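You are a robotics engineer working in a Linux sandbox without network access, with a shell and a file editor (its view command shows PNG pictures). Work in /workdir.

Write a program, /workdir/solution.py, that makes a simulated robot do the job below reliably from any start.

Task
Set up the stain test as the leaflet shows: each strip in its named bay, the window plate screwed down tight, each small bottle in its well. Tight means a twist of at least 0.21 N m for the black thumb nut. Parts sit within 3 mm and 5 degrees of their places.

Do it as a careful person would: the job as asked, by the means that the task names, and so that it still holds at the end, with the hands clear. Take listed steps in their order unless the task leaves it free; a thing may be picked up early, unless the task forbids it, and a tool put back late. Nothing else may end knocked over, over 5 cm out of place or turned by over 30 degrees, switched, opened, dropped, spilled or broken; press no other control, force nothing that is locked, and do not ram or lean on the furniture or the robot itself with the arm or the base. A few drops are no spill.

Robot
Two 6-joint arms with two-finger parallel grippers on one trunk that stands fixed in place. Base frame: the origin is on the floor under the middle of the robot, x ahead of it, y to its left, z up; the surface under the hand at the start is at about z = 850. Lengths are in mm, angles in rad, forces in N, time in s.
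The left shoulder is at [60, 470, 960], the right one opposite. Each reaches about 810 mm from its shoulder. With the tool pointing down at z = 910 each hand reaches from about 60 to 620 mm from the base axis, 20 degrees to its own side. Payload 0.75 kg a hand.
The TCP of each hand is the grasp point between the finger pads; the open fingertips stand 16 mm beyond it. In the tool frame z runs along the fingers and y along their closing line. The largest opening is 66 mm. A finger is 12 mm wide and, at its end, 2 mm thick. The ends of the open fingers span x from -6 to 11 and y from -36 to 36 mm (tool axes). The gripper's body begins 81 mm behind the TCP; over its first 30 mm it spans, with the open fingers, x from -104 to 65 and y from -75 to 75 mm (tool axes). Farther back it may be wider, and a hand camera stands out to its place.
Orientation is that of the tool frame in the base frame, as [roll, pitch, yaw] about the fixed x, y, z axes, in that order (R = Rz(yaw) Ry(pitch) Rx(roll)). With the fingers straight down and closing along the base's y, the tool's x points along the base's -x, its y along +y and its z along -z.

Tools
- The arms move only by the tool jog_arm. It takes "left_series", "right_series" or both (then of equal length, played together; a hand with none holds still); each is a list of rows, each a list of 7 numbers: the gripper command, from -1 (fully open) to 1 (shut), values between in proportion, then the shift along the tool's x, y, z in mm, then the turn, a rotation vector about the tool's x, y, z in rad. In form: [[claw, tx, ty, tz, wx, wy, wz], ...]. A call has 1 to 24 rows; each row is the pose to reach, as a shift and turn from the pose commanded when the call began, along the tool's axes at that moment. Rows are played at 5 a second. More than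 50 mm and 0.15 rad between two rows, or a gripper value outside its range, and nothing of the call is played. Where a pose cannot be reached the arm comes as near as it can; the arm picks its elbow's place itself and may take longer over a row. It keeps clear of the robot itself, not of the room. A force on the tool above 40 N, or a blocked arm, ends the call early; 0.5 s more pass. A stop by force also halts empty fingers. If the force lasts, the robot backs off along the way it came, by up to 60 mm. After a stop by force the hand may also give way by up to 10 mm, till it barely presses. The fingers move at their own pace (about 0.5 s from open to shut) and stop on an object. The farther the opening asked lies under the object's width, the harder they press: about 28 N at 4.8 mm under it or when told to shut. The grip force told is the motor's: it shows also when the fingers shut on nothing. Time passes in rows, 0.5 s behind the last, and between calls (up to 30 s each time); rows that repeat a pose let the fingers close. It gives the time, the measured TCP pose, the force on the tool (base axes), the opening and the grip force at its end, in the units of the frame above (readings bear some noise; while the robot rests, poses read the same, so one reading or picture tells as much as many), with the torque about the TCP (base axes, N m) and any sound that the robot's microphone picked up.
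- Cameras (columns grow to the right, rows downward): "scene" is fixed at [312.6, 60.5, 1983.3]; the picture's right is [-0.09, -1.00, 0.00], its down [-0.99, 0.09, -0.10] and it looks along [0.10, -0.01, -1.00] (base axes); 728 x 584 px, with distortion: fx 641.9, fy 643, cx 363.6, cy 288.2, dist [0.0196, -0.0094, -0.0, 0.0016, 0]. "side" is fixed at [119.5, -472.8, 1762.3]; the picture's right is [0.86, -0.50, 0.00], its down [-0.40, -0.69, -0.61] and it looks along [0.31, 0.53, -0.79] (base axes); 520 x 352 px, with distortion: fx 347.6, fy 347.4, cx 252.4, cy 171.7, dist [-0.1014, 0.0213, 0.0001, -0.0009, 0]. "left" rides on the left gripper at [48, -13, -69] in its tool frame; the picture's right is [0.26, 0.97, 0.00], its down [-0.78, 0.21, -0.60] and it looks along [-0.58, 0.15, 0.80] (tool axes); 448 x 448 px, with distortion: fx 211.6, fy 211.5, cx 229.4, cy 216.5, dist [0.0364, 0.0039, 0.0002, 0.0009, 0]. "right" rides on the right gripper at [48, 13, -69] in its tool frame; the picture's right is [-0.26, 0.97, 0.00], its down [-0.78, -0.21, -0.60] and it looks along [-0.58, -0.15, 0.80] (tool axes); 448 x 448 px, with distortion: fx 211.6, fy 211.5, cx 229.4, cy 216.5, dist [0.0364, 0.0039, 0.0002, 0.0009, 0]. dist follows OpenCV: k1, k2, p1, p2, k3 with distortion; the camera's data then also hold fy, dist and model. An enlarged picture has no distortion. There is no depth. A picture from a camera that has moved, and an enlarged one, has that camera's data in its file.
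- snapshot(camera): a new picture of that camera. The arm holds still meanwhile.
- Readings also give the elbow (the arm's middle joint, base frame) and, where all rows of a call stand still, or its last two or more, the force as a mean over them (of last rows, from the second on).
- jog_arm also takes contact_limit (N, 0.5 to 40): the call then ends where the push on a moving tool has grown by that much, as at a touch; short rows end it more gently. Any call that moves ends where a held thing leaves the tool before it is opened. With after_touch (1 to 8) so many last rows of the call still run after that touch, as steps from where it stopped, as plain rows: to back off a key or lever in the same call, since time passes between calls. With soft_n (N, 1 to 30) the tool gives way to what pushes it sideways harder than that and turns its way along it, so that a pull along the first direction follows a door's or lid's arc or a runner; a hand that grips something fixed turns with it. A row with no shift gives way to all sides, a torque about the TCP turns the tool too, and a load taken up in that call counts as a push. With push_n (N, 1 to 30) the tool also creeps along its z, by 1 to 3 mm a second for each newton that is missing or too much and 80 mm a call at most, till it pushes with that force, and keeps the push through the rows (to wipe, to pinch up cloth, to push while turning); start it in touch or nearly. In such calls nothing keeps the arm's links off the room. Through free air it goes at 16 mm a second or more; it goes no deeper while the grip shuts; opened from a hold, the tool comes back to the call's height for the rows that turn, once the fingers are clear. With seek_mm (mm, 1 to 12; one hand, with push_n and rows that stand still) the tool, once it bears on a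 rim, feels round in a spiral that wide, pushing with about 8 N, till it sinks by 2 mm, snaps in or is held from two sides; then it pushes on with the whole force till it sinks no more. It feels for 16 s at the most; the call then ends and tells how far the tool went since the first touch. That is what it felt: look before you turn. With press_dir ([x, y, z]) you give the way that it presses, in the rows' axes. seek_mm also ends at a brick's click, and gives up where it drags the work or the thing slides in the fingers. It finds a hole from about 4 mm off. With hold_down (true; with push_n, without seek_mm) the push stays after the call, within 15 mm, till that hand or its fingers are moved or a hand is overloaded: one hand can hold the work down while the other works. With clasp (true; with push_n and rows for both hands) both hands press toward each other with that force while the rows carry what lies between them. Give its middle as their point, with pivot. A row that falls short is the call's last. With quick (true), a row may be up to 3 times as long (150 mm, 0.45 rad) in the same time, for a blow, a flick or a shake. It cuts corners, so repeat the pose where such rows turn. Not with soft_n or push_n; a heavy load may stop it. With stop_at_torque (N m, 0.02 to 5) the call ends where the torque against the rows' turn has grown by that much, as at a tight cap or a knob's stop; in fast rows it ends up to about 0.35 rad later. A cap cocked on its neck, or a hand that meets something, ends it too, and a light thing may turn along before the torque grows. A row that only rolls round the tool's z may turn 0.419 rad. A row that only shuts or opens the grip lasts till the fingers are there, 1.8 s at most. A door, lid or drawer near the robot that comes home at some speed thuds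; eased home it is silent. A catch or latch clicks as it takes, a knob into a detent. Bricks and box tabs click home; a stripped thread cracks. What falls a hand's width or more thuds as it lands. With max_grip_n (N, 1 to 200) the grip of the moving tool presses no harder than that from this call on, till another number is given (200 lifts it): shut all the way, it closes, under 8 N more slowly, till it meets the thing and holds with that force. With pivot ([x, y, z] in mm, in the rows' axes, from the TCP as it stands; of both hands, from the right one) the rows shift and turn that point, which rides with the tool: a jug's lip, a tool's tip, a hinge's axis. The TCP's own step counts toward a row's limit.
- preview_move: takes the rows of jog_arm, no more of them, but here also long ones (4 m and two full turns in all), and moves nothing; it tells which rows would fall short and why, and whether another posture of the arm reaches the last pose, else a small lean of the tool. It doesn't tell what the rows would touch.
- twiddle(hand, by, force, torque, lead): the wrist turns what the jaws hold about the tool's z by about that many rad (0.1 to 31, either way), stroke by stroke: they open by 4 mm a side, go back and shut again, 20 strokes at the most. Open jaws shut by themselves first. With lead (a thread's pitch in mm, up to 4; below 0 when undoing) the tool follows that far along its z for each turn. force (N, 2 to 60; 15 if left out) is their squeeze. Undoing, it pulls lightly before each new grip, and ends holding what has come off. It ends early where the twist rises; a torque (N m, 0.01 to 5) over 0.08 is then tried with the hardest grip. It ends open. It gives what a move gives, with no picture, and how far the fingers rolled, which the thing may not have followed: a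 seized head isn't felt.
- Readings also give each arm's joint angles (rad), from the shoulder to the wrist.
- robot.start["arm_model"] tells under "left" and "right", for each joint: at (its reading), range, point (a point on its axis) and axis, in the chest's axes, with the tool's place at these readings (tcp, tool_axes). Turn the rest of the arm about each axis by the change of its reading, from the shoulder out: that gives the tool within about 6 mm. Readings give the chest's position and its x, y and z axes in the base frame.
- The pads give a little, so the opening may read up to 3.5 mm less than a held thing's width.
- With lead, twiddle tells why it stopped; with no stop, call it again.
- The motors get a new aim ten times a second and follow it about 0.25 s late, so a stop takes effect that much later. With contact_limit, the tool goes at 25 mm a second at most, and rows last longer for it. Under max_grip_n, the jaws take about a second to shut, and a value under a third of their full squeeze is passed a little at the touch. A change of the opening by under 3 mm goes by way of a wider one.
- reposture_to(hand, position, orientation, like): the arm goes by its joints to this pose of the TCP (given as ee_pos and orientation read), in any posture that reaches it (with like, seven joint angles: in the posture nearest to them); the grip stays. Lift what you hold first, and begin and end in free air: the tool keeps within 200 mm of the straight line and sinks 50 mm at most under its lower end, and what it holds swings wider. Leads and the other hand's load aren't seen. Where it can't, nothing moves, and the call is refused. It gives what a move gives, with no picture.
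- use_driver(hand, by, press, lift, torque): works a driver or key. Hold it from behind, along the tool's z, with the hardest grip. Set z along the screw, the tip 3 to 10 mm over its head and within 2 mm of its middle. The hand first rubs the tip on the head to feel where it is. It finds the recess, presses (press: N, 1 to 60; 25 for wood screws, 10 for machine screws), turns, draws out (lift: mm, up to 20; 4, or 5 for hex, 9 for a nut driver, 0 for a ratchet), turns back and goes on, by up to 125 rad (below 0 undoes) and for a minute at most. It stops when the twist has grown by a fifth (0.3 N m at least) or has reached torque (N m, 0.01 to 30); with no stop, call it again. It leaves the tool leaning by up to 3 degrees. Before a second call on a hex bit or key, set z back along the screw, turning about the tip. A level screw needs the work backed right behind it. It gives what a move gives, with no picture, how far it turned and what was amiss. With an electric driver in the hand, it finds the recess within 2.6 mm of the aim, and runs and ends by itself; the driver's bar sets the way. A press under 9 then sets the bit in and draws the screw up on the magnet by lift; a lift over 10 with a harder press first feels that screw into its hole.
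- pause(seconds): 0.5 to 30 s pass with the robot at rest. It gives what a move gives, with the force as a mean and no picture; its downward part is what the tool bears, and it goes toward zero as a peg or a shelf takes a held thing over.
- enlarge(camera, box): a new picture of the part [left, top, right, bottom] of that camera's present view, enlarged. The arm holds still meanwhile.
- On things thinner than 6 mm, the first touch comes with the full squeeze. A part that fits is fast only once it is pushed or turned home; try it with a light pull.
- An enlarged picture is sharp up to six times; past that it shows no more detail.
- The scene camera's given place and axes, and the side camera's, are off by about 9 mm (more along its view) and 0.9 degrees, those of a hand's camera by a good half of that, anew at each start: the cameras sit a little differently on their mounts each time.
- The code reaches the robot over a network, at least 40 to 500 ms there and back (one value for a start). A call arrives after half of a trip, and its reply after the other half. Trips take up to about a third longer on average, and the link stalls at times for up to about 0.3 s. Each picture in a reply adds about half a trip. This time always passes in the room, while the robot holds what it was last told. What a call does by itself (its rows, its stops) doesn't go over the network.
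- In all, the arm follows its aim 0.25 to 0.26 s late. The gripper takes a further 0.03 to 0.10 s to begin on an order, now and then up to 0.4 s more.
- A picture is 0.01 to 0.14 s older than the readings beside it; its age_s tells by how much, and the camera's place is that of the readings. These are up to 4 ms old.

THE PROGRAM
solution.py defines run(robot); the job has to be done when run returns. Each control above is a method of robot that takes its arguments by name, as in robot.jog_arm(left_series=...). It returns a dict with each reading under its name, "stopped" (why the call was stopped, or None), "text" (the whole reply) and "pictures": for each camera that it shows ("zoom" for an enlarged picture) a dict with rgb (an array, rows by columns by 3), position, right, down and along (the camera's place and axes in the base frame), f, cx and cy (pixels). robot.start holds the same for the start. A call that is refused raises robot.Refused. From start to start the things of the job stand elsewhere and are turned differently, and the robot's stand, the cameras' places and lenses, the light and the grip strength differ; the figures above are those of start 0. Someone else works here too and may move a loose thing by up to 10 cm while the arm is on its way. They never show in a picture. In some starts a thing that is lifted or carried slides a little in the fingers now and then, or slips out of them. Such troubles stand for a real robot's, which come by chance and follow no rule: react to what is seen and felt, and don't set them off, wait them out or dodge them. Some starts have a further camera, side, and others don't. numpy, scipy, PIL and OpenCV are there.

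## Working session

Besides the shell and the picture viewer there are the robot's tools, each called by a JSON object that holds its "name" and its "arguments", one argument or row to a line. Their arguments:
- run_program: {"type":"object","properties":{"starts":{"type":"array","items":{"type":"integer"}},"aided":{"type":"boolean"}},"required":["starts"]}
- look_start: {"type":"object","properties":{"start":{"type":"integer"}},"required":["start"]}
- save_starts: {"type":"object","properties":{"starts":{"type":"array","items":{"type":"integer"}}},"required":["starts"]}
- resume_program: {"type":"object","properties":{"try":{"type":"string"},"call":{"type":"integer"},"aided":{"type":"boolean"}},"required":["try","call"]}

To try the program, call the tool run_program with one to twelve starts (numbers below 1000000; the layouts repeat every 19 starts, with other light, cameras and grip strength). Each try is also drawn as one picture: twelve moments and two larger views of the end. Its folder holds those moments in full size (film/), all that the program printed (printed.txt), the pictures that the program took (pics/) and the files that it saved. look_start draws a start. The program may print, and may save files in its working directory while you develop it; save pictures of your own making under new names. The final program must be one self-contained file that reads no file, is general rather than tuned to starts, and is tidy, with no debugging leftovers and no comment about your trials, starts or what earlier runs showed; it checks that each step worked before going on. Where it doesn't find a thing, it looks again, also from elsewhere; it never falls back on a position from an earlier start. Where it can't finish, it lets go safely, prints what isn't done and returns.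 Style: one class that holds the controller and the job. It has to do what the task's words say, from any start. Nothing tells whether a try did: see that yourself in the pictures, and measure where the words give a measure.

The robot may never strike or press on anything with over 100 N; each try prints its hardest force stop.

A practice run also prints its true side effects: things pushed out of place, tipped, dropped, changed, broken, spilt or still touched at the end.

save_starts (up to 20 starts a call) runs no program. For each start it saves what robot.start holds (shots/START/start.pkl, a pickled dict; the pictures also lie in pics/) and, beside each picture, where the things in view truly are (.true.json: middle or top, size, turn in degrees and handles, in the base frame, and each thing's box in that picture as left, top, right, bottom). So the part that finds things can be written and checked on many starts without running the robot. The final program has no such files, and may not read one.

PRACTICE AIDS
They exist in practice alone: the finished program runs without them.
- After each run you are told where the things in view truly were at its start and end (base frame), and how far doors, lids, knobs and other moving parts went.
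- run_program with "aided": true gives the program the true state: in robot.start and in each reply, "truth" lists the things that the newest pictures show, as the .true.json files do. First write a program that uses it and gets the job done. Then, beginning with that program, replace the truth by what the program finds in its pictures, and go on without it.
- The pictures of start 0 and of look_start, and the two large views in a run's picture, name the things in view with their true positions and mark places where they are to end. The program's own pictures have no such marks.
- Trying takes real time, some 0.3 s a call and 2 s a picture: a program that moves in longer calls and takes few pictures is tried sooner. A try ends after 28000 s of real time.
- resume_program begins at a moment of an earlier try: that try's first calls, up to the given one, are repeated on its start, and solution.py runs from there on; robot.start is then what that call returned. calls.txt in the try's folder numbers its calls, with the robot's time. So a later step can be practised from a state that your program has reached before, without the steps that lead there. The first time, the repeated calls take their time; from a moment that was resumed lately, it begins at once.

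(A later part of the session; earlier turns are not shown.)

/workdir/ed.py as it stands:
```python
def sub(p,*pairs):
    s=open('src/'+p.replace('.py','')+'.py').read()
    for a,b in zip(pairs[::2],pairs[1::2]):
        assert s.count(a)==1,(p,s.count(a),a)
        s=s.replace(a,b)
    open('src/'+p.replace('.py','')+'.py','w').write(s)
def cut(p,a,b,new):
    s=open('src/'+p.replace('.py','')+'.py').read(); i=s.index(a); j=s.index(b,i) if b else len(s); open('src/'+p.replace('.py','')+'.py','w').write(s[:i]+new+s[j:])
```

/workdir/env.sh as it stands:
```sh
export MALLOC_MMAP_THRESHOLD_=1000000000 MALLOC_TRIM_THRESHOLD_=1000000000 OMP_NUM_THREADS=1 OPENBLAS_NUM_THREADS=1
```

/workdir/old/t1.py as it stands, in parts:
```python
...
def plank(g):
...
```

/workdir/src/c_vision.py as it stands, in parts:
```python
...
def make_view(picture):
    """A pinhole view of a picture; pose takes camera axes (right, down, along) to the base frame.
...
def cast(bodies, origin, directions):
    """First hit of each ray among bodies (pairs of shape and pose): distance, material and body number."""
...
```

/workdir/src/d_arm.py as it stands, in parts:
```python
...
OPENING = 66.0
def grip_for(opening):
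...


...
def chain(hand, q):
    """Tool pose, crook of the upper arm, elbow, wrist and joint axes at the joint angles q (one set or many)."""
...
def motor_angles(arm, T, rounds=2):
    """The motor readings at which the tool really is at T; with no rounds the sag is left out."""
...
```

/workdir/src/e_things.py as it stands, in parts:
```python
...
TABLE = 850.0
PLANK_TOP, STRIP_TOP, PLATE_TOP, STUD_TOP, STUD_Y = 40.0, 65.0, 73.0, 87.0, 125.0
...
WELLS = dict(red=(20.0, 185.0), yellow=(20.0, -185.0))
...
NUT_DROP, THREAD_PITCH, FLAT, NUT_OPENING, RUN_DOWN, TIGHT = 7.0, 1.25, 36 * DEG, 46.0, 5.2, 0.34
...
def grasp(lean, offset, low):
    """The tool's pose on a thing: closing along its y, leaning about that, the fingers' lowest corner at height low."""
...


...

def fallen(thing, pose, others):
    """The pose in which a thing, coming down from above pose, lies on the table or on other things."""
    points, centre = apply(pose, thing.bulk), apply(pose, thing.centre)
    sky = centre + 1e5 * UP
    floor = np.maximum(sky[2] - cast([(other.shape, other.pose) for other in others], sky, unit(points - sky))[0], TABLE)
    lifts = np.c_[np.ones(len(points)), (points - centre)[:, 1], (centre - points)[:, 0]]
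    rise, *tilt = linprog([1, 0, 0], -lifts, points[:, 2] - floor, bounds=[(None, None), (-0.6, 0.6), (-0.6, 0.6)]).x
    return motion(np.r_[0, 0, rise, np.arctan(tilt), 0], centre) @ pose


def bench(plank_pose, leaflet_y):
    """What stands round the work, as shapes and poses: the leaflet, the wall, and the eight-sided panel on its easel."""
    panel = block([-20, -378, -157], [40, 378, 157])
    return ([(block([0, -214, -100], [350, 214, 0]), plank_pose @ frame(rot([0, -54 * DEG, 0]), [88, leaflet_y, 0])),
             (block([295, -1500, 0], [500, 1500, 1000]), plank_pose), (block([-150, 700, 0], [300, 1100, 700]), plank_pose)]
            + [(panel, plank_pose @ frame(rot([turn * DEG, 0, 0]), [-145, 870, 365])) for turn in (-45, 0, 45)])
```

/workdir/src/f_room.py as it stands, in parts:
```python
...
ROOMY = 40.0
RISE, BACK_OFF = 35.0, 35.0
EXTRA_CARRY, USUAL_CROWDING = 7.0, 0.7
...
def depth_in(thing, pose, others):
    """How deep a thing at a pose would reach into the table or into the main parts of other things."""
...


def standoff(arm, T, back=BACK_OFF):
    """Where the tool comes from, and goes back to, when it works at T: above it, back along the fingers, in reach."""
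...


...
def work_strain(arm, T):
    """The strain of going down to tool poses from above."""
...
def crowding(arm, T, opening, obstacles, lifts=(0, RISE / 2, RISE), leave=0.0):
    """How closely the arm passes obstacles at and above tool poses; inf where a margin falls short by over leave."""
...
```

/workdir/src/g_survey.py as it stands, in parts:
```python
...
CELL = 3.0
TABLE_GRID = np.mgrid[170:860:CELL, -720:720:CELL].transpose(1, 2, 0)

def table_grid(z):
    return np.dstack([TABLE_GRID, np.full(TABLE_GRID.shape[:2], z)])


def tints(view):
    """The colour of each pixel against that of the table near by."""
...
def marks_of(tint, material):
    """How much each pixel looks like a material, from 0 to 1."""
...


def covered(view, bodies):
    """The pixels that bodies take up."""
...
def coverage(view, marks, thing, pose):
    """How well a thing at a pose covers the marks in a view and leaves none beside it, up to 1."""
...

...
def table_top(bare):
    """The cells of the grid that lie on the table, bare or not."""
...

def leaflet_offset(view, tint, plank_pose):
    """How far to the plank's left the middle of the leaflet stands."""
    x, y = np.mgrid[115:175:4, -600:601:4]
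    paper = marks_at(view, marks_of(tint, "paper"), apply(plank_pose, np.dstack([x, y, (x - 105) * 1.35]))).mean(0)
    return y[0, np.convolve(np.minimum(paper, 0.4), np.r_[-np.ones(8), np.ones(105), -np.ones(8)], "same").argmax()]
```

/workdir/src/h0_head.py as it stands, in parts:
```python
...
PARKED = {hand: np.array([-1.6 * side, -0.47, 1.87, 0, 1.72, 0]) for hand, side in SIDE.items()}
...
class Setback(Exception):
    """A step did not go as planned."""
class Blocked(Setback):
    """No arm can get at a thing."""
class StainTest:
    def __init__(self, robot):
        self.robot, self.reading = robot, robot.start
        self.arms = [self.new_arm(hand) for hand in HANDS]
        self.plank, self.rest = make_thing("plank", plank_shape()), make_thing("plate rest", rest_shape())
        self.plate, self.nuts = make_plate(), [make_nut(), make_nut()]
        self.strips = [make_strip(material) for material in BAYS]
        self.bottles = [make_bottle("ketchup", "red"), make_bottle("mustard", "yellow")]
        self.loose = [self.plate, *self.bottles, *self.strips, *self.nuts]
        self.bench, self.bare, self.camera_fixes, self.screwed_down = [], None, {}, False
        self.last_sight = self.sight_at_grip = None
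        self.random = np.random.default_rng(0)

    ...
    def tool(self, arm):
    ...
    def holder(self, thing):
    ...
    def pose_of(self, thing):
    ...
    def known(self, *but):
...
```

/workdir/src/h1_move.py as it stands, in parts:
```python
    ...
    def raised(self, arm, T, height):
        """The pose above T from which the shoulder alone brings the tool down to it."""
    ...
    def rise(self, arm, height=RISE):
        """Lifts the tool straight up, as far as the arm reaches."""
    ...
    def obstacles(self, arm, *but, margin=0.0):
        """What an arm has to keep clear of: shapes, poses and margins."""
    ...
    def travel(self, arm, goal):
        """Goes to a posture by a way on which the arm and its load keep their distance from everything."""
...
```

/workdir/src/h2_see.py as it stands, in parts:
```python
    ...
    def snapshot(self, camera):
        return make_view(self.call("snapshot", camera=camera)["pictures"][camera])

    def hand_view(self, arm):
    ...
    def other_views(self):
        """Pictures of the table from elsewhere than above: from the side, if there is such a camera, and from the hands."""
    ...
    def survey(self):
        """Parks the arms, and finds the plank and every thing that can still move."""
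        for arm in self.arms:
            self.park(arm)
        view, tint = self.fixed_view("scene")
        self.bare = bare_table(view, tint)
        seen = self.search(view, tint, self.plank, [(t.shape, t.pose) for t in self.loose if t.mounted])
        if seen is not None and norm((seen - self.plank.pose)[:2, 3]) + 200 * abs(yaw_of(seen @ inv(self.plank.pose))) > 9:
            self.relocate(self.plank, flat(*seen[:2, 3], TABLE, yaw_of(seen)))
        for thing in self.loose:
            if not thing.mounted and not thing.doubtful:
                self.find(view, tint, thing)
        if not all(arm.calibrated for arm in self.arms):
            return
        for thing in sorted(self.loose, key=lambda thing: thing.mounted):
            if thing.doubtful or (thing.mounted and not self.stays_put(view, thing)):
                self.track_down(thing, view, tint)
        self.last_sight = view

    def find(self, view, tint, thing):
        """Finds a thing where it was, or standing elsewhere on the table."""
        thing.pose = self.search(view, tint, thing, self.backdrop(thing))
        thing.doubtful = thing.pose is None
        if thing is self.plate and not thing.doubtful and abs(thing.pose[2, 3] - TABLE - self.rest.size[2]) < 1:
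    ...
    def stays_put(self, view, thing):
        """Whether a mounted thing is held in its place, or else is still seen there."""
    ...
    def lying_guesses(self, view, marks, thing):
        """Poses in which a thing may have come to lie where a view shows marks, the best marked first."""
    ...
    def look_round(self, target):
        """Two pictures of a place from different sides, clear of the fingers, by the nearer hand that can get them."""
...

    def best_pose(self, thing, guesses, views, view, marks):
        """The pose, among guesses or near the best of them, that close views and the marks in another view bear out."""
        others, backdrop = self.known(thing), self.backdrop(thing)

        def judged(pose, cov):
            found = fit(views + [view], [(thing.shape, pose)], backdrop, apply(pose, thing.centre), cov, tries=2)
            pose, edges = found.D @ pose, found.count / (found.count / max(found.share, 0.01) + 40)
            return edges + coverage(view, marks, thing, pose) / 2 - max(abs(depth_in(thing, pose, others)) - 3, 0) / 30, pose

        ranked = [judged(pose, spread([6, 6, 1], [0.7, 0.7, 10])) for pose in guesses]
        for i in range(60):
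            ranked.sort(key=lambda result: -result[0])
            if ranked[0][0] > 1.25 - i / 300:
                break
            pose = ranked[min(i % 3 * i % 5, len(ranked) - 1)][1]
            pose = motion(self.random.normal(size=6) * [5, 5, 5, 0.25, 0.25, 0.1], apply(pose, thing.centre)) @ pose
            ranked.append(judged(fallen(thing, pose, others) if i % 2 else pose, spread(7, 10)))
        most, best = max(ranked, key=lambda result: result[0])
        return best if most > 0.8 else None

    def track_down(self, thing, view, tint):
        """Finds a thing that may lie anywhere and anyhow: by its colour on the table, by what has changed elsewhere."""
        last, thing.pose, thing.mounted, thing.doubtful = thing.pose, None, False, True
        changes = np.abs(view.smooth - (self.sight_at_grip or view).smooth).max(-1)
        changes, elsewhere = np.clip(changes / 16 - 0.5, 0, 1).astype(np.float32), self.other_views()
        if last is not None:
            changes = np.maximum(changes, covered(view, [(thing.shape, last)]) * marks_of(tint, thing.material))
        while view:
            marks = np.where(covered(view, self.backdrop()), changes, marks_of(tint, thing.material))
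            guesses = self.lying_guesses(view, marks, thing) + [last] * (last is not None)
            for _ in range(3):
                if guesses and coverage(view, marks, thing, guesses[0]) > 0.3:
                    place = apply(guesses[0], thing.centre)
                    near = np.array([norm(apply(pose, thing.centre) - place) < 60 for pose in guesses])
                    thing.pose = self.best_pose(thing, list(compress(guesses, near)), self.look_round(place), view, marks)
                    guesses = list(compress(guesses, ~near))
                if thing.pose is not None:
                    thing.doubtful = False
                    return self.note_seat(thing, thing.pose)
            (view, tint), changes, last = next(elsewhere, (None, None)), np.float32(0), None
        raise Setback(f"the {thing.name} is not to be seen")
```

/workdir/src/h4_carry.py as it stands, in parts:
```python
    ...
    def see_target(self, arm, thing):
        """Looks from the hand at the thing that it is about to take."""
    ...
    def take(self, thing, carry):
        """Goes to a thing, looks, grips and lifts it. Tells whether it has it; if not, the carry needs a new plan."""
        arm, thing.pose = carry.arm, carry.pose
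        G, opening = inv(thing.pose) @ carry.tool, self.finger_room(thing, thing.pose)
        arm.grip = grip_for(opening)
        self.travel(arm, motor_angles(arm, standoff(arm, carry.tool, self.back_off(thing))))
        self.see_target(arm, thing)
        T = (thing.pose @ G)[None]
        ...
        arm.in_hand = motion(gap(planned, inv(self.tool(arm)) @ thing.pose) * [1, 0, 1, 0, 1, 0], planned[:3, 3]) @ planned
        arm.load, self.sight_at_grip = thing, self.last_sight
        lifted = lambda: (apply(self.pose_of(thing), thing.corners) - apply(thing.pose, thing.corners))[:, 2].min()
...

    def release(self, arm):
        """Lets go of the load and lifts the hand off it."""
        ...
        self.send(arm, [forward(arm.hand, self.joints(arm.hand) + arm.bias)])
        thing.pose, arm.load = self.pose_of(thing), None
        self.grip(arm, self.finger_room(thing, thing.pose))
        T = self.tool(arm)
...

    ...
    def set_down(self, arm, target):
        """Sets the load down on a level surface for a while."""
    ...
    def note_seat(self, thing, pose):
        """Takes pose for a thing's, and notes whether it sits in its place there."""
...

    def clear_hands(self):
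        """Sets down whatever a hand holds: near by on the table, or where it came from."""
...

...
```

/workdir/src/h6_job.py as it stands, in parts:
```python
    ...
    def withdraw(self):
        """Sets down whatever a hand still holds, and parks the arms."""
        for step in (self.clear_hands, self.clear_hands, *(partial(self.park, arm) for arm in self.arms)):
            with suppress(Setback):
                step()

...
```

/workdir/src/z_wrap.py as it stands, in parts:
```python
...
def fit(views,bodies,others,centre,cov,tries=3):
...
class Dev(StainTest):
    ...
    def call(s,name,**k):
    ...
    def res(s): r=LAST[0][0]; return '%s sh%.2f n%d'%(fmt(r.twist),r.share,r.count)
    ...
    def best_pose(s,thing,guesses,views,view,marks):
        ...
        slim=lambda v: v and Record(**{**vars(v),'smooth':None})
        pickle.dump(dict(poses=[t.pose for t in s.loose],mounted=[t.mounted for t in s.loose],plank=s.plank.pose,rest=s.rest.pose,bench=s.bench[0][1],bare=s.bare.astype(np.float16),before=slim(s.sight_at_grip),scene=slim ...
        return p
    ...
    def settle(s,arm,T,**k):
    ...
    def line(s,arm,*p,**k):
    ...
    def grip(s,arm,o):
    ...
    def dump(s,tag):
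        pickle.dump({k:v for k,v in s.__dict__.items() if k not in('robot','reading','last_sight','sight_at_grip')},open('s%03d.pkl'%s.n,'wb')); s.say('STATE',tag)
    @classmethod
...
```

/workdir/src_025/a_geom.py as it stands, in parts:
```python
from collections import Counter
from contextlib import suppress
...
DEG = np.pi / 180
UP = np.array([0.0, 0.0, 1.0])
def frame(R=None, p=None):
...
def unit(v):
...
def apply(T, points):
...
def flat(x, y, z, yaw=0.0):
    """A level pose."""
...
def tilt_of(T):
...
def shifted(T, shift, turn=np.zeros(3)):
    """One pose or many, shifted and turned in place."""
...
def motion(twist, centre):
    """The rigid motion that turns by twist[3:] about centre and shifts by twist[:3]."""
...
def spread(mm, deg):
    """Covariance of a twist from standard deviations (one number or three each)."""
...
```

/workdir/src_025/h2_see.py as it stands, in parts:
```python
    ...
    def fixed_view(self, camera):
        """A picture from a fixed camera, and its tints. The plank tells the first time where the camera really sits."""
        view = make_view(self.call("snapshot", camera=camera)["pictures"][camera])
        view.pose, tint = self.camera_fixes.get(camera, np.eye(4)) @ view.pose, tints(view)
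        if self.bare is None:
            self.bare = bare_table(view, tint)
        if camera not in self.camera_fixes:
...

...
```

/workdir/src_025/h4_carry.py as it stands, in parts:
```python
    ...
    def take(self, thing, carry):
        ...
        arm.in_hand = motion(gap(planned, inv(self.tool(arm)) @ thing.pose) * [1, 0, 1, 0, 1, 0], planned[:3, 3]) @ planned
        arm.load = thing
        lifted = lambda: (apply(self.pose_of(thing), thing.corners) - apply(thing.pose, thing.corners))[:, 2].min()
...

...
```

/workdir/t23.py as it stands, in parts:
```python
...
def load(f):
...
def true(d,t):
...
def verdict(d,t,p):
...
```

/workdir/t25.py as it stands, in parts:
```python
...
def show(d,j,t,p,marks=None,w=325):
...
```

View /workdir/v/a.png

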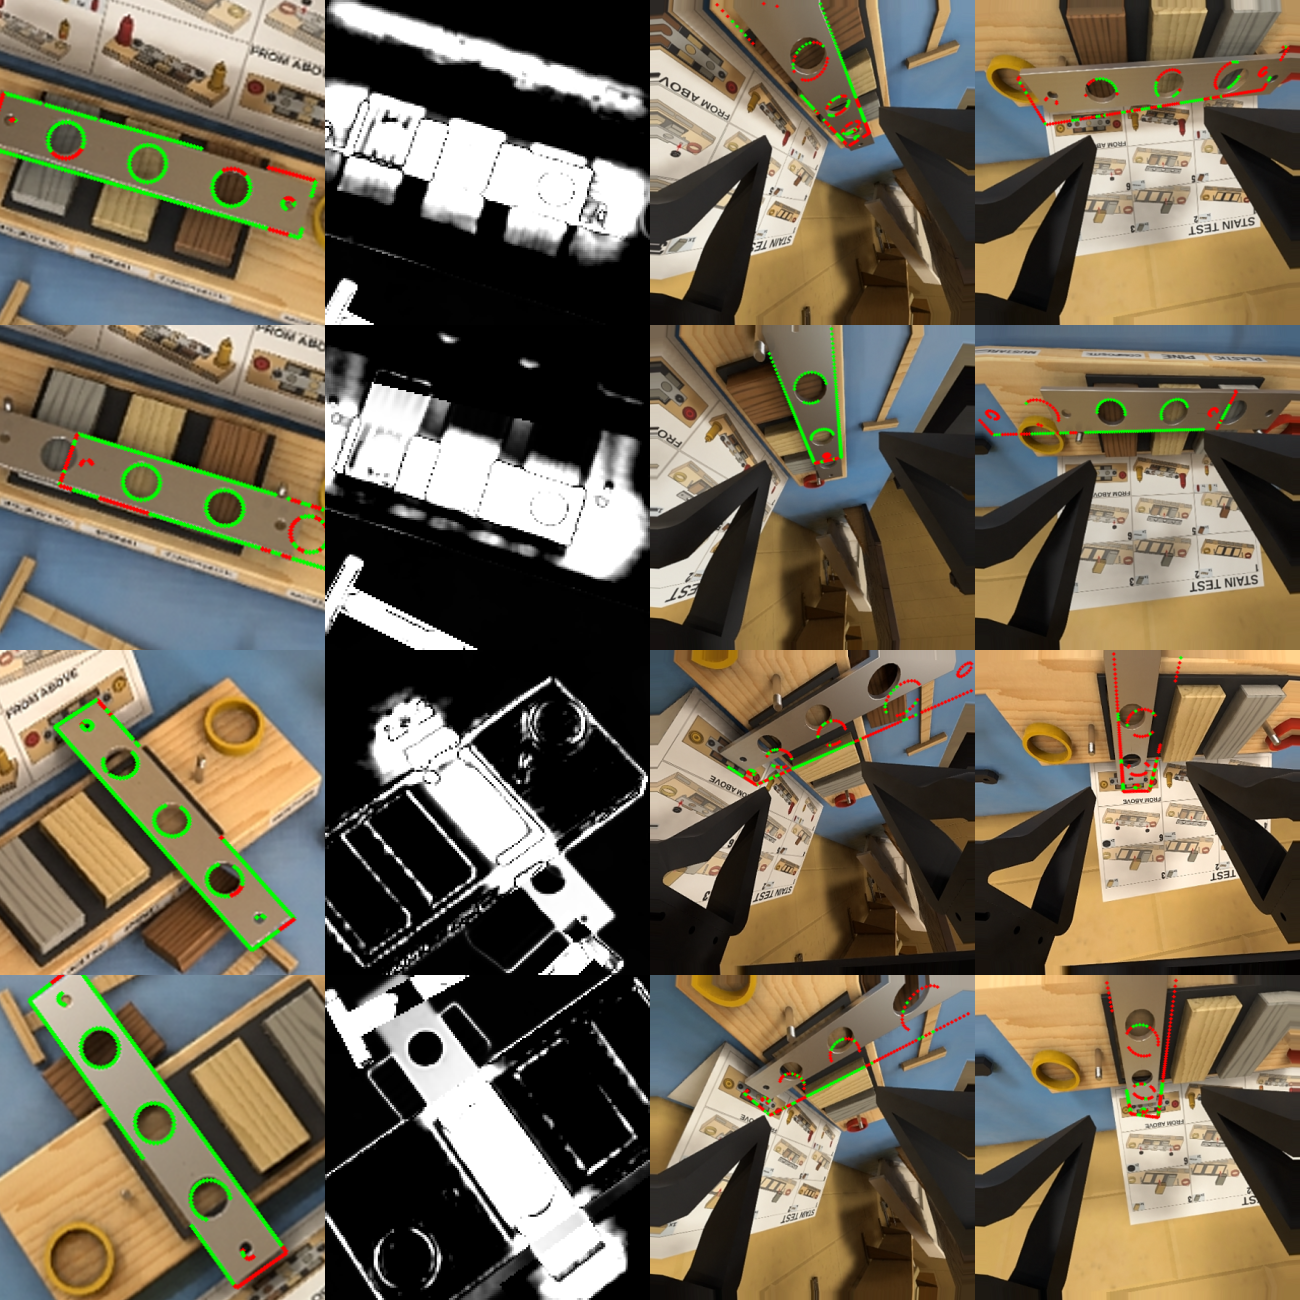

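```bash
cd /workdir; . ./env.sh; cp -r src src_031; python - <<'EOF'
from ed import *
cut('h2_see','    def best_pose(',None,'''    def best_pose(self, thing, guesses, views, view, marks):
        """The pose, among guesses or near the best of them, that close views and the marks in another view bear out."""
        others, backdrop = self.known(thing), self.backdrop(thing)

        def judged(pose, cov):
            found = fit(views + [view], [(thing.shape, pose)], backdrop, apply(pose, thing.centre), cov, tries=2)
            pose, edges = found.D @ pose, found.count / (found.count / max(found.share, 0.01) + 40)
            clash = max(abs(depth_in(thing, pose, others)) - 3, 0)
            return edges + coverage(view, marks, thing, pose) / 2 - clash / 30, pose

        ranked = [judged(pose, spread([6, 6, 1], [0.7, 0.7, 10])) for pose in guesses]
        for i in range(120):
            ranked.sort(key=lambda result: -result[0])
            if ranked[0][0] > 1.28 - i / 500:
                break
            pose, draw = ranked[min(i % 3 * i % 5, len(ranked) - 1)][1], self.random.normal(size=7)
            centre = apply(pose, thing.centre)
            loose_way = (15 * unit(view.pose[:3, 3] - centre), thing.size[0] / 6 * pose[:3, 0])[i % 7 > 4]
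            pose = motion(draw[:6] * [3, 3, 3, 0.2, 0.2, 0.1] + np.r_[draw[6] * loose_way, 0, 0, 0], centre) @ pose
            ranked.append(judged(fallen(thing, pose, others) if i % 2 else pose, spread(7, 10)))
        most, best = max(ranked, key=lambda result: result[0])
        return best if most > 0.8 else None

    def traces(self, view, tint, thing):
        """Marks of where a thing may lie: its colour; over other things, what has changed since all was in order."""
        marks, before = marks_of(tint, thing.material), self.orderly_sight
        if before is None or view.camera != before.camera:
            return marks * ~covered(view, self.backdrop())
        changes = np.clip(np.abs(view.smooth - before.smooth).max(-1) / 16 - 0.5, 0, 1)
        was_there = ndimage.binary_dilation(covered(view, [(thing.shape, thing.orderly_pose)]), iterations=2)
        return np.where(covered(view, self.backdrop()) & ~was_there, changes, marks)

    def track_down(self, thing, view, tint):
        """Finds a thing that may lie anywhere and anyhow."""
        last, thing.pose, thing.mounted, thing.doubtful = thing.pose, None, False, True
        for view, tint in itertools.chain([(view, tint)], self.other_views()):
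            marks = self.traces(view, tint, thing)
            guesses = self.lying_guesses(view, marks, thing) + [last] * (last is not None)
            for _ in range(3):
                if guesses and coverage(view, marks, thing, guesses[0]) > 0.3:
                    place = apply(guesses[0], thing.centre)
                    near = np.array([norm(apply(pose, thing.centre) - place) < 60 for pose in guesses])
                    close_views = self.look_round(place)
                    thing.pose = self.best_pose(thing, list(compress(guesses, near)), close_views, view, marks)
                    guesses = list(compress(guesses, ~near))
                if thing.pose is not None:
                    thing.doubtful = False
                    return self.note_seat(thing, thing.pose)
        raise Setback(f"the {thing.name} is not to be seen")
''')
sub('h2_see','''        return make_view(self.call("snapshot", camera=camera)["pictures"][camera])
''','''        view = make_view(self.call("snapshot", camera=camera)["pictures"][camera])
        view.camera = camera
        return view
''','''        for thing in sorted(self.loose, key=lambda thing: thing.mounted):
            if thing.doubtful or (thing.mounted and not self.stays_put(view, thing)):
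                self.track_down(thing, view, tint)
        self.last_sight = view
''','''        for thing in sorted(self.loose, key=lambda thing: thing.mounted):
            if thing.doubtful or (thing.mounted and not self.stays_put(view, thing)):
                self.in_order = False
                self.track_down(thing, view, tint)
        if self.in_order:
            self.orderly_sight = view
            for thing in self.loose:
                thing.orderly_pose = thing.pose
''')
sub('h0_head','self.last_sight = self.sight_at_grip = None','self.in_order, self.orderly_sight = True, None')
sub('h4_carry','arm.load, self.sight_at_grip = thing, self.last_sight','arm.load = thing',
 '''        thing.pose, arm.load = self.pose_of(thing), None
''','''        thing.pose, arm.load, self.in_order = self.pose_of(thing), None, True
''')
sub('a_geom','from collections import Counter','import itertools\nfrom collections import Counter')
sub('z_wrap',"before=slim(s.sight_at_grip)","before=slim(s.orderly_sight),earlier=getattr(thing,'orderly_pose',None)","'last_sight','sight_at_grip'","'orderly_sight',")
EOF
grep -n "chain" src/*.py | head; cat > t26.py <<'EOF'
# offline track_down on stored cases
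from t25 import *
import multiprocessing as mp
def setup(f):
    d,j,t=load(f); j.orderly_sight=d['before']; t.orderly_pose=d.get('earlier',d['last'])
    if t.orderly_pose is None: t.orderly_pose=flat(0,0,0)
    d['scene'].camera='scene'
    if d['before'] is not None: d['before'].camera='scene'
    t.pose=d['last']; return d,j,t
def unique(fs):
    seen={}
    for f in fs:
        d,j,t=load(f); T=true(d,t)
        if T is None or d['scene'].size[0]<600 or len(d['views'])<2 or norm(T[0]+np.r_[d['plank'][:2,3],850]-d['at'])>130: continue
        seen.setdefault((d['start'],d['idx'],tuple((T[0]/6).round())),f)
    return list(seen.values())
def one(f):
    d,j,t=setup(f); looks=[]
    j.look_round=lambda p: (looks.append(p),d['views'])[1] if norm(p[:2]-d['at'][:2])<140 else (looks.append(p),[])[1]; j.other_views=lambda: iter([]); t0=time.process_time()
    try: j.track_down(t,d['scene'],tints(d['scene']))
    except Setback: pass
    return '%s:%s %s %s L%d %.0fs'%(f[14:17],f[-8:-4],t.name[:7],verdict(d,t,t.pose),len(looks),time.process_time()-t0),t.pose
if __name__=='__main__':
    if len(sys.argv)>1: fs=['runs/%s_start%s/case%04d.pkl'%((['031']+a.split(':'))[-3],a.split(':')[-2],int(a.split(':')[-1])) for a in sys.argv[1:]]
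    elif os.path.exists('uniq.txt'): fs=open('uniq.txt').read().split()
    else: fs=unique(sorted(glob.glob('runs/031_start*/case*.pkl'))); open('uniq.txt','w').write('\n'.join(fs))
    with mp.Pool(2) as P: R=P.map(one,fs,1)
    print(len(R),sum(' ok' in r[0] for r in R),'mean s',np.mean([float(r[0].split()[-1][:-1]) for r in R]))
    for r in R:
        if ' ok' not in r[0] or len(sys.argv)>1: print(r[0])
    pickle.dump(dict(zip(fs,R)),open('/tmp/res.pkl','wb'))
EOF
time python t26.py
```

```text
src/d_arm.py:26:def chain(hand, q):
src/d_arm.py:43:    return chain(hand, q).tool
src/d_arm.py:64:    c = chain(hand, q)
src/f_room.py:31:    wrist, c, foot = hand[:, -1:], chain(arm.hand, q + arm.errors[ZEROS]), motion(arm.errors[FOOT], SHOULDER[arm.hand])
src/f_room.py:100:def cheapest_chain(costs, paid, ends, spots, stops=3):
src/f_room.py:101:    """The cheapest chain of carries to one of the ends, with at most so many stops at spots.
src/f_room.py:110:        longer, later = cheapest_chain(costs, departure.min(0), ends, spots, stops - 1)
src/h2_see.py:271:        for view, tint in itertools.chain([(view, tint)], self.other_views()):
src/h3_plan.py:36:        A hard carry is weighed against chains of carries in which the thing is handed over, or even turned over."""
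src/h3_plan.py:46:        """The first carry of the cheapest chain to one of the ends, with stops at spots, or None.
74 63 mean s 9.337837837837839
111:0107 plastic none MISSED true [ 0. 75. 53.] t0 L2 28s
111:0405 window  none MISSED true [ 2. -7. 92.] t0 L3 47s
113:0355 thumb n WRONG e3 tilt 14/0 true [ -86. -177.    9.] L1 8s
113:0440 thumb n WRONG e6 tilt 150/180 true [  18. -179.   50.] L1 12s
114:0366 window  WRONG e11 tilt 3/0 true [-22. -75.  51.] L1 18s
114:0831 mustard none MISSED true [  -1. -204.  127.] t0 L1 16s
117:0294 composi none MISSED true [-102.  -76.   12.] t180 L3 42s
120:0498 thumb n WRONG e1 tilt 18/0 true [-191.   99.    9.] L1 8s
122:0067 plastic WRONG e5 tilt 33/0 true [ -1. 190.  69.] L1 11s
122:0176 pine st WRONG e73 tilt 78/81 true [-95. 155.  52.] L1 13s
122:0398 pine st WRONG e90 tilt 9/0 true [-185.  144.   12.] L1 15s
real	6m38.128s
user	12m10.509s
sys	0m4.462s
```

```bash
cd /workdir; . ./env.sh; python - <<'EOF'
from ed import *
sub('h2_see','''            clash = max(abs(depth_in(thing, pose, others)) - 3, 0)
            return edges + coverage(view, marks, thing, pose) / 2 - clash / 30, pose
''','''            sunk, afloat = depth_in(thing, pose, others), apply(pose - fallen(thing, pose, others), thing.centre)[2]
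            return edges + coverage(view, marks, thing, pose) / 2 - (max(sunk - 3, 0) + max(afloat - 1, 0)) / 30, pose
''')
EOF
time python t26.py
```

```text
74 63 mean s 9.324324324324325
111:0107 plastic none MISSED true [ 0. 75. 53.] t0 L2 32s
113:0355 thumb n WRONG e3 tilt 14/0 true [ -86. -177.    9.] L1 8s
113:0440 thumb n WRONG e7 tilt 150/180 true [  18. -179.   50.] L1 12s
114:0366 window  WRONG e10 tilt 3/0 true [-22. -75.  51.] L1 19s
114:0831 mustard none MISSED true [  -1. -204.  127.] t0 L1 15s
114:0882 mustard none MISSED true [  97. -189.   22.] t90 L3 40s
116:0189 pine st none MISSED true [-85.  80.  25.] t90 L3 21s
117:0294 composi none MISSED true [-102.  -76.   12.] t180 L3 41s
120:0498 thumb n WRONG e1 tilt 18/0 true [-191.   99.    9.] L1 8s
122:0176 pine st WRONG e73 tilt 78/81 true [-95. 155.  52.] L1 12s
122:0398 pine st WRONG e89 tilt 9/0 true [-185.  144.   12.] L1 14s
real	6m6.687s
user	11m41.724s
sys	0m3.011s
```

```bash
cd /workdir; . ./env.sh; cat > t27.py <<'EOF'
from t26 import *
R=pickle.load(open('/tmp/res.pkl','rb')); rows=[]
for a in sys.argv[1:]:
    s,n=a.split(':')[-2:]; f=[k for k in R if 'start%s/case%04d'%(s,int(n)) in k][0]; d,j,t=setup(f); t.pose=None
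    rows.append(show(d,j,t,R[f][1],j.traces(d['scene'],tints(d['scene']),t)))
cv2.imwrite('v/a.png',np.vstack(rows))
EOF
python t27.py 113:355 116:189 117:294 122:398
```

```text
(no output)
```

View /workdir/v/a.png

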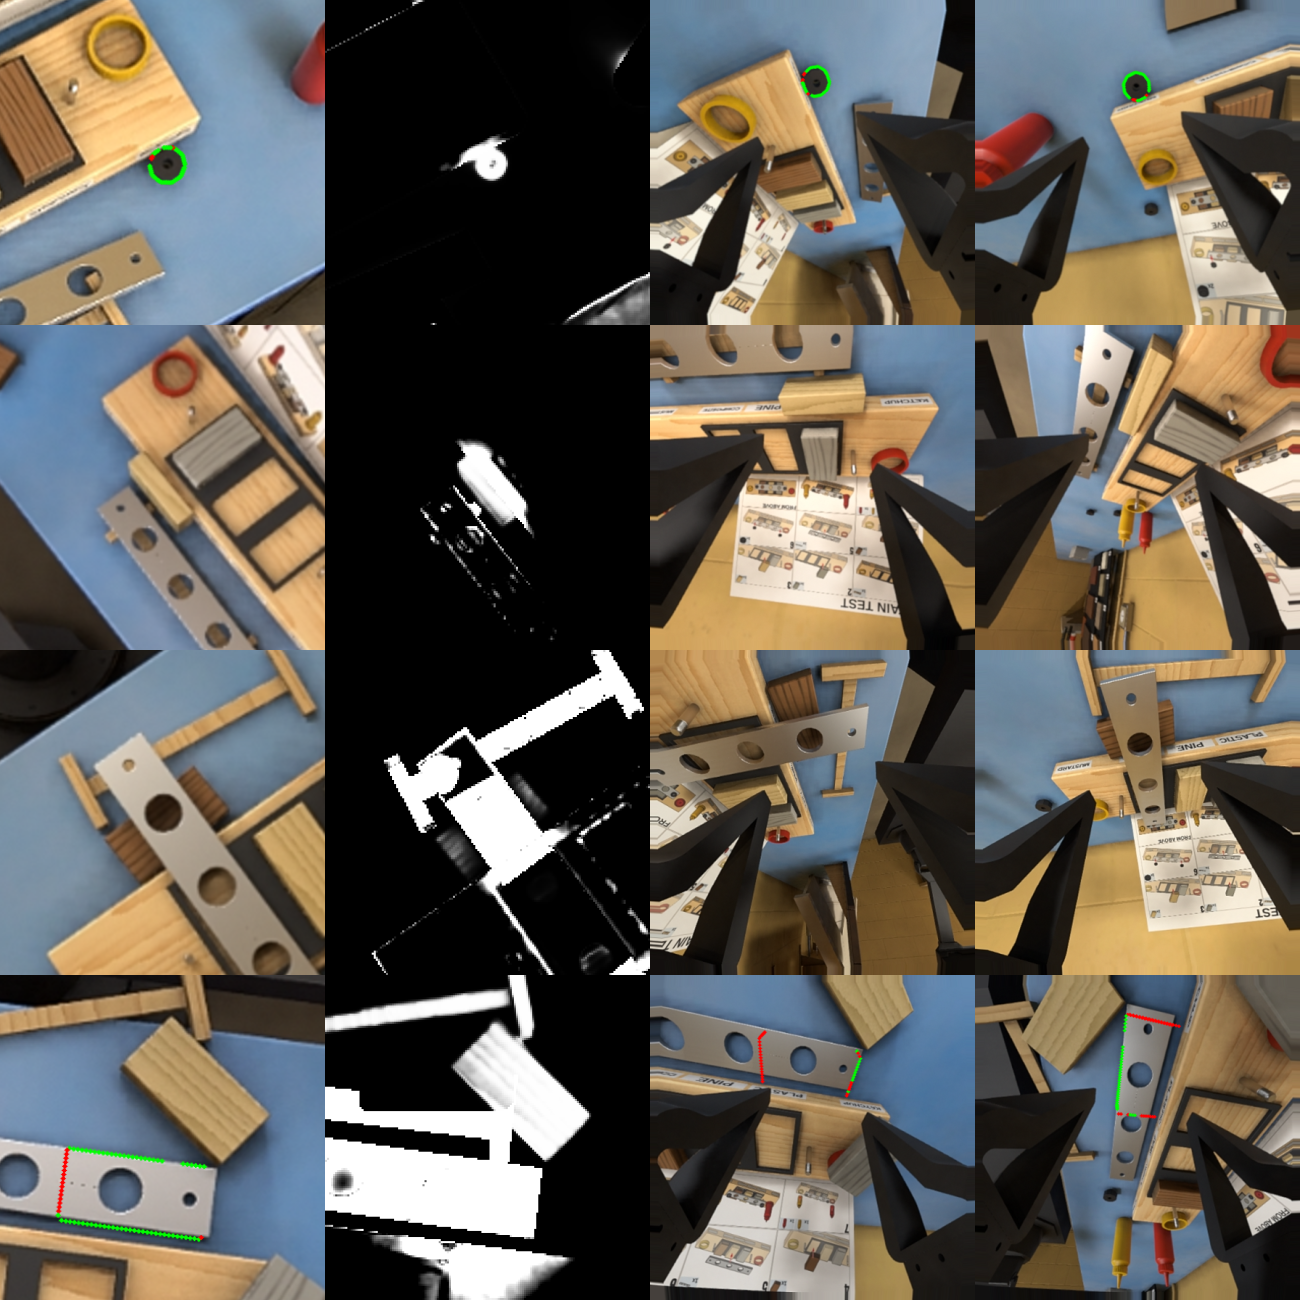

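```bash
cd /workdir; . ./env.sh; cat src/d_arm.py | sed -n 1,102p | grep -n "def \|^[A-Z]" ; python - <<'EOF'
from ed import *
cut('e_things','def fallen(','def bench(','''def floor_under(points, things):
    """The height of the table, or of the topmost of the things, under each point."""
    sky = points.mean(0) + 1e5 * UP
    return np.maximum(sky[2] - cast([(thing.shape, thing.pose) for thing in things], sky, unit(points - sky))[0], TABLE)


def heights_over(thing, pose, others):
    """How high the points of a thing are over what is under them; it slips past what only its rim would touch."""
    core = thing.centre + (thing.bulk - thing.centre) * (1 - 5 / thing.size)
    return apply(pose, thing.bulk)[:, 2] - floor_under(apply(pose, core), others)


def fallen(thing, pose, others):
    """The pose in which a thing, coming down from above pose, lies on the table or on other things."""
    centre = apply(pose, thing.centre)
    x, y, _ = (apply(pose, thing.bulk) - centre).T
    rise, *tilt = linprog([1, 0, 0], -np.c_[np.ones(len(x)), y, -x], heights_over(thing, pose, others),
                          bounds=[(None, None), (-0.6, 0.6), (-0.6, 0.6)]).x
    return motion(np.r_[0, 0, rise, np.arctan(tilt), 0], centre) @ pose


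''')
sub('g_survey','''

def table_grid(z):''','''
GRID_VIEW = Record(pose=frame([[0, 1, 0], [1, 0, 0], [0, 0, -1]], [*TABLE_GRID[0, 0], 1e6]), f=1e6 / CELL,
                   centre=np.zeros(2), rgb=TABLE_GRID)


def table_grid(z):''','''def leaflet_offset(''','''def way_out(thing, bodies, bare):
    """The shifts, step by step, by which a thing slides past bodies to where the table is free round it, or None."""
    own, taken = covered(GRID_VIEW, [(thing.shape, thing.pose)]), covered(GRID_VIEW, bodies)
    taken |= ~table_top(bare) | ((bare == 0) & ~ndimage.binary_dilation(own | taken, iterations=9))
    room, cells = CELL * ndimage.distance_transform_edt(~taken), np.argwhere(own)
    way, box = [cells.min(0)], own[ndimage.find_objects(own.astype(int))[0]].astype(np.float32)
    overlap = lambda image: cv2.filter2D(image.astype(np.float32), -1, box, anchor=(0, 0), borderType=cv2.BORDER_REPLICATE)
    toll, clash = overlap(np.clip(1 - room / 9, 0, 1) ** 2) / 10, overlap(taken)
    toll[clash > clash[tuple(way[0])] + 30] = np.inf
    cost, steps = np.where(overlap(room < 21) < 0.5, 0, np.inf), np.hypot(*np.mgrid[-1:2, -1:2])
    for _ in range(110):
        cost = np.minimum(cost, ndimage.grey_erosion(cost, structure=-steps) + toll)
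    while 0 < cost[tuple(way[-1])] < np.inf:
        round_about = np.pad(cost, 1, constant_values=np.inf)[way[-1][0]:, way[-1][1]:][:3, :3]
        way.append(way[-1] + np.unravel_index((round_about + np.where(steps, steps, np.inf)).argmin(), (3, 3)) - 1)
    return np.c_[CELL * (np.array(way) - way[0]), np.zeros(len(way))] if len(way) > 1 else None


def leaflet_offset(''')
cut('h4_carry','    def clear_hands(',None,'''    def let_down(self, arm):
        """Lowers a load straight onto whatever is under it, and lets go."""
        if thing := arm.load:
            height = heights_over(thing, self.pose_of(thing), self.known(thing)).min()
            with suppress(Setback):
                self.line(arm, shifted(self.tool(arm), -max(height, 0) * UP), push=2.5, step=6, hold=2)
            thing.doubtful = True
            if arm.load:
                self.release(arm)

    def clear_hands(self):
        """Sets down whatever a hand holds: near by on the table, where it came from, or else right under the hand."""
        for arm in self.arms:
            if arm.load:
                spots = self.spots(arm.load, lambda cells: norm(cells - self.tool(arm)[:2, 3], axis=1) < 250)
                if carry := self.plan(arm.load, [arm.load.pose] + spots[::len(spots) // 200 + 1]):
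                    self.set_down(arm, carry.target)
                self.let_down(arm)

    def drag_clear(self, thing):
        """Slides a thing under the shut fingertips out of a narrow place on the table."""
        way, plan = way_out(thing, self.backdrop(thing), self.bare), None
        if way is not None and thing.material not in WELLS and apply(thing.pose, thing.corners)[:, 2].min() < TABLE + 9:
            plan = self.plan_drag(thing, way)
        if plan is None:
            raise Blocked(f"the {thing.name} can't be slid clear")
        arm, press = plan.arm, inv(thing.pose) @ plan.tool
        arm.grip = grip_for(0)
        self.travel(arm, motor_angles(arm, standoff(arm, plan.tool)))
        self.see_target(arm, thing)
        T, thing.doubtful = thing.pose @ press, True
        self.settle(arm, self.raised(arm, T, 12), mm=2, deg=1, tries=2)
        self.line(arm, T, push=DRAG_PRESS, step=3, hold=2)
        self.line(arm, *(shifted(T, shift) for shift in way[::-4][::-1]), push=DRAG_PRESS, drag=DRAG_PRESS / 2, step=6, hold=3)
        thing.pose = shifted(thing.pose, way[-1])
        self.rise(arm)
        self.grip(arm, OPENING)

    def move_neighbour(self, thing):
        """Takes the tallest close neighbour of a thing out of the way."""
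        away = lambda other: norm((other.pose - thing.pose)[:2, 3])
        near = [t for t in self.known(thing, self.plank, self.rest, self.plate) if not t.mounted and away(t) < 190]
        if not near:
            raise Blocked(f"nothing near the {thing.name} can be moved")
        other = min(near, key=lambda other: away(other) - other.size[2] / 2)
        ends = self.spots(other, lambda cells: norm(cells - thing.pose[:2, 3], axis=1) > 190)
        ends.sort(key=lambda end: norm((end - other.pose)[:2, 3]))
        carry = self.carry(other, ends[:1200 // len(other.variants)])
        self.set_down(carry.arm, carry.target)

    def make_room(self, thing):
        """Helps with a thing that no arm can take or carry on; where nothing else will do, it narrows the margins."""
        for remedy in (self.drag_clear, self.move_neighbour) * (not self.holder(thing)):
            with suppress(Blocked):
                return remedy(thing)
        if thing.leave == 9:
            self.clear_hands()
            thing.doubtful = True
        thing.leave = min(thing.leave + 3, 9)
''')
open('src/h3_plan.py','a').write('''
    def plan_drag(self, thing, way):
        """The arm, and the tool's pose on top of a thing, with which it is best slid along a way, or None."""
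        tips = apply(thing.pose, thing.centre) + np.outer([0, 36, -36], thing.pose[:3, 0])
        tips[:, 2] = floor_under(tips, [thing])
        tip, best = tips[(tips[:, 2] > TABLE).argmax()], Record(cost=np.inf)
        T = np.array([flat(*tip, yaw * DEG) @ grasp(lean * DEG, 0, 0) for yaw in range(0, 360, 15) for lean in range(0, 46, 5)])
        for arm in self.arms:
            cost = np.zeros(len(T))
            for shift in way[::-8][::-1]:
                poses, possible = shifted(T, shift), np.isfinite(cost)
                if possible.any():
                    room = crowding(arm, poses[possible], 0, self.obstacles(arm, thing), leave=thing.leave)
                    cost[possible] = np.maximum(cost[possible], work_strain(arm, poses[possible]) + room)
            if cost.min() < best.cost:
                best = Record(cost=cost.min(), arm=arm, tool=T[cost.argmin()])
        return best if np.isfinite(best.cost) else None
''')
sub('f_room','RISE, BACK_OFF = 35.0, 35.0','RISE, BACK_OFF, DRAG_PRESS = 35.0, 35.0, 7.0')
sub('h6_job','''        for step in (self.clear_hands, self.clear_hands, *(partial(self.park, arm) for arm in self.arms)):
''','''        for step in (self.clear_hands, *(partial(step, arm) for step in (self.let_down, self.park) for arm in self.arms)):
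''')
EOF
tail -c 300 src/h3_plan.py; head -c 200 src/h4_carry.py; python lint.py | tail -3; grep -n "def grip_for" -A4 src/*.py
```

```text
4:HANDS = ("left", "right")
5:SIDE = dict(left=1, right=-1)
6:SHOULDER = {hand: np.array([60.0, 470 * side, 960]) for hand, side in SIDE.items()}
7:UPPER_ARM, CRANK, FOREARM, TOOL_LENGTH = np.hypot(60, 300), np.arctan2(60, 300), 300.0, 199.7
8:JOINT_LOW = np.array([-2.6, -1.7, CRANK + 0.3, -2.6, 0.2, -2.9])
9:JOINT_HIGH = np.array([2.6, 1.18, 2.9, 2.6, 2.1, 2.9])
10:DOWN = np.diag([-1.0, 1, -1])
11:OPENING = 66.0
14:def grip_for(opening):
18:def turns(axis, angles):
26:def chain(hand, q):
42:def forward(hand, q):
46:def inverse(hand, T):
58:def leeway(q):
63:def jacobian(hand, q):
71:ZEROS, SAG, FOOT, WRIST, LOCAL = (slice(i, i + 6) for i in range(0, 30, 6))
72:ERROR_SPREAD = np.r_[[2 * DEG] * 6, [1 * DEG] * 6, 20, 20, 10, [1.2 * DEG] * 3, [2] * 3, [1 * DEG] * 3,
76:def sag(hand, q):
81:def true_tool(arm, q):
88:def motor_angles(arm, T, rounds=2):
98:def error_effects(arm, q):
 leave=thing.leave)
                    cost[possible] = np.maximum(cost[possible], work_strain(arm, poses[possible]) + room)
            if cost.min() < best.cost:
                best = Record(cost=cost.min(), arm=arm, tool=T[cost.argmin()])
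        return best if np.isfinite(best.cost) else None
    # ------------------------------------------------------------ taking and placing

    def back_off(self, thing):
        """How far the empty hand comes in along its fingers, so as to start clearunused globals []
undefined attrs set() unused set()
2011 lines; long: [(198, 130), (295, 123), (350, 121), (364, 123), (583, 121), (620, 123), (643, 121), (677, 125), (721, 121), (724, 124), (847, 122), (900, 126), (936, 123), (1149, 126), (1158, 122), (1178, 122), (1272, 121), (1275, 122), (1310, 121), (1356, 124), (1373, 123), (1398, 135), (1400, 139), (1485, 124), (1492, 124), (1571, 128), (1616, 123), (1734, 121), (1822, 127), (1915, 122), (1923, 121), (1967, 127), (1987, 122)]
src/d_arm.py:14:def grip_for(opening):
src/d_arm.py-15-    return float(np.clip(1 - 2 * opening / OPENING, -1, 1))
src/d_arm.py-16-
src/d_arm.py-17-
src/d_arm.py-18-def turns(axis, angles):
```

```bash
cd /workdir; . ./env.sh; python - <<'EOF'
from ed import *
sub('h3_plan','for shift in way[::-8][::-1]:','for shift in way[np.linspace(0, len(way) - 1, 6).astype(int)]:','\n\n\n    def plan_drag','\n\n    def plan_drag')
open('src/h3_plan.py','a').write('\n')
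EOF
cat > t28.py <<'EOF'
# offline: plan + drag plan for tracked things
from t26 import *
R=pickle.load(open('/tmp/res.pkl','rb')); ims=[]
def with_arms(j,f):
    st=pickle.load(open(sorted(glob.glob(os.path.dirname(f)+'/s*.pkl'))[-1],'rb')); j.arms=st['arms']
    for a in j.arms: a.load=None
    j.joints=lambda h: PARKED[h]; j.opening=lambda a: 66
for f,(txt,p) in R.items():
    if p is None or 'WRONG' in txt and 'thumb' not in txt: continue
    d,j,t=setup(f); with_arms(j,f); t.pose=p
    if t.place is None: t.place=flat(0,-STUD_Y if j.nuts[0].pose is None or not j.nuts[0].mounted or j.nuts[0].pose[1,3]>j.plank.pose[1,3] else STUD_Y,STUD_TOP-NUT_DROP)
    j.note_seat(t,p)
    if t.mounted: continue
    t0=time.time(); c=j.plan(t,[shifted(j.plank.pose@t.place,t.let_fall*UP)]); out='n%d c%.0f'%(c.count,c.total) if c else 'BLOCKED'
    if not c or c.total>25:
        way=way_out(t,j.backdrop(t),j.bare); pl=None
        if way is not None:
            pl=j.plan_drag(t,way); out+=' way %d to %s low %.0f'%(len(way),way[-1][:2],apply(p,t.corners)[:,2].min()-850)+(' %s c%.1f'%(pl.arm.hand,pl.cost) if pl else ' NOPLAN')
            t.pose=shifted(p,way[-1]); c=j.plan(t,[shifted(j.plank.pose@t.place,t.let_fall*UP)]); out+=' then '+('n%d c%.0f'%(c.count,c.total) if c else 'BLOCKED')
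            im=np.dstack([covered(GRID_VIEW,[(t.shape,t.pose)])*255,covered(GRID_VIEW,[(t.shape,p)])*255,covered(GRID_VIEW,j.backdrop(t))*155+(j.bare>0)*70]).astype(np.uint8)
            for w in way: q=((p[:2,3]+w[:2]-TABLE_GRID[0,0])/CELL).astype(int); im[q[0],q[1]]=255
            ims.append(im[:170,80:400])
        else: out+=' noway'
        print(txt[:16],rel(d,t,p).round(),'t%d'%(tilt_of(p)/DEG),out,'%.0fs'%(time.time()-t0),flush=True)
ims+=[np.zeros_like(ims[0])]*(-len(ims)%4); cv2.imwrite('v/a.png',np.vstack([np.hstack(ims[i:i+4]) for i in range(0,len(ims),4)]))
EOF
time python t28.py
```

```text
111:0426 window  [-30.  -6.  68.] t0 BLOCKED way 84 to [-84. 249.] low 64 left c1.2 then n1 c11 1s
112:0069 plastic [-111.   35.   24.] t89 BLOCKED way 75 to [ -63. -222.] low -1 right c1.0 then n2 c34 2s
112:0292 composi [-101.  111.   18.] t16 BLOCKED way 45 to [-18. 132.] low -1 left c0.0 then n2 c13 3s
112:0324 window  [-87. 166.  44.] t17 BLOCKED way 68 to [-51. 201.] low -0 left c0.0 then n1 c12 1s
112:0373 thumb n [ -36. -141.   49.] t178 n2 c38 way 25 to [-72.   0.] low 40 right c0.1 then n2 c37 4s
113:0279 window  [-141.   15.   11.] t21 BLOCKED way 98 to [ 30. 291.] low -2 left c0.0 then BLOCKED 1s
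113:0355 thumb n [ -85. -180.    9.] t14 BLOCKED way 8 to [-21.   0.] low -2 right c0.2 then n1 c5 2s
113:0440 thumb n [  17. -181.   56.] t150 BLOCKED way 27 to [  0. -78.] low 41 right c0.5 then n2 c33 3s
114:0068 plastic [ 61. 267.  25.] t89 n2 c29 way 14 to [-39.  18.] low -1 left c0.1 then n2 c29 4s
116:0232 window  [-217. -128.    3.] t0 BLOCKED way 60 to [  27. -177.] low -1 right c0.0 then BLOCKED 1s
118:0068 plastic [ 69. 260.  24.] t90 BLOCKED way 22 to [ 63. -12.] low -1 left c1.1 then BLOCKED 10s
118:0263 pine st [-101.   51.   25.] t28 BLOCKED way 82 to [ 63. 243.] low 1 left c0.3 then n2 c11 5s
118:0329 pine st [-97.  47.  26.] t19 BLOCKED way 83 to [ 57. 243.] low 5 left c0.4 then n2 c11 4s
119:0410 window  [-106.  -30.    9.] t18 BLOCKED way 82 to [-18. 243.] low -3 left c0.7 then BLOCKED 2s
119:0556 thumb n [ 91. -75.  16.] t116 BLOCKED way 55 to [   6. -162.] low -2 right c4.2 then BLOCKED 3s
120:0068 plastic [ 21. 153.  68.] t162 BLOCKED way 38 to [ 87. 111.] low 43 left c0.8 then BLOCKED 6s
120:0369 window  [-99. -12.   2.] t1 BLOCKED way 74 to [-15. 219.] low -3 left c0.6 then BLOCKED 2s
121:0525 mustard [  94. -135.   20.] t90 BLOCKED way 52 to [   6. -153.] low -2 right c2.0 then n1 c18 2s
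122:0374 window  [-109.   28.    2.] t0 BLOCKED way 104 to [ -3. 309.] low -2 left c0.4 then BLOCKED 1s
real	1m34.684s
user	1m30.854s
sys	0m1.025s
```

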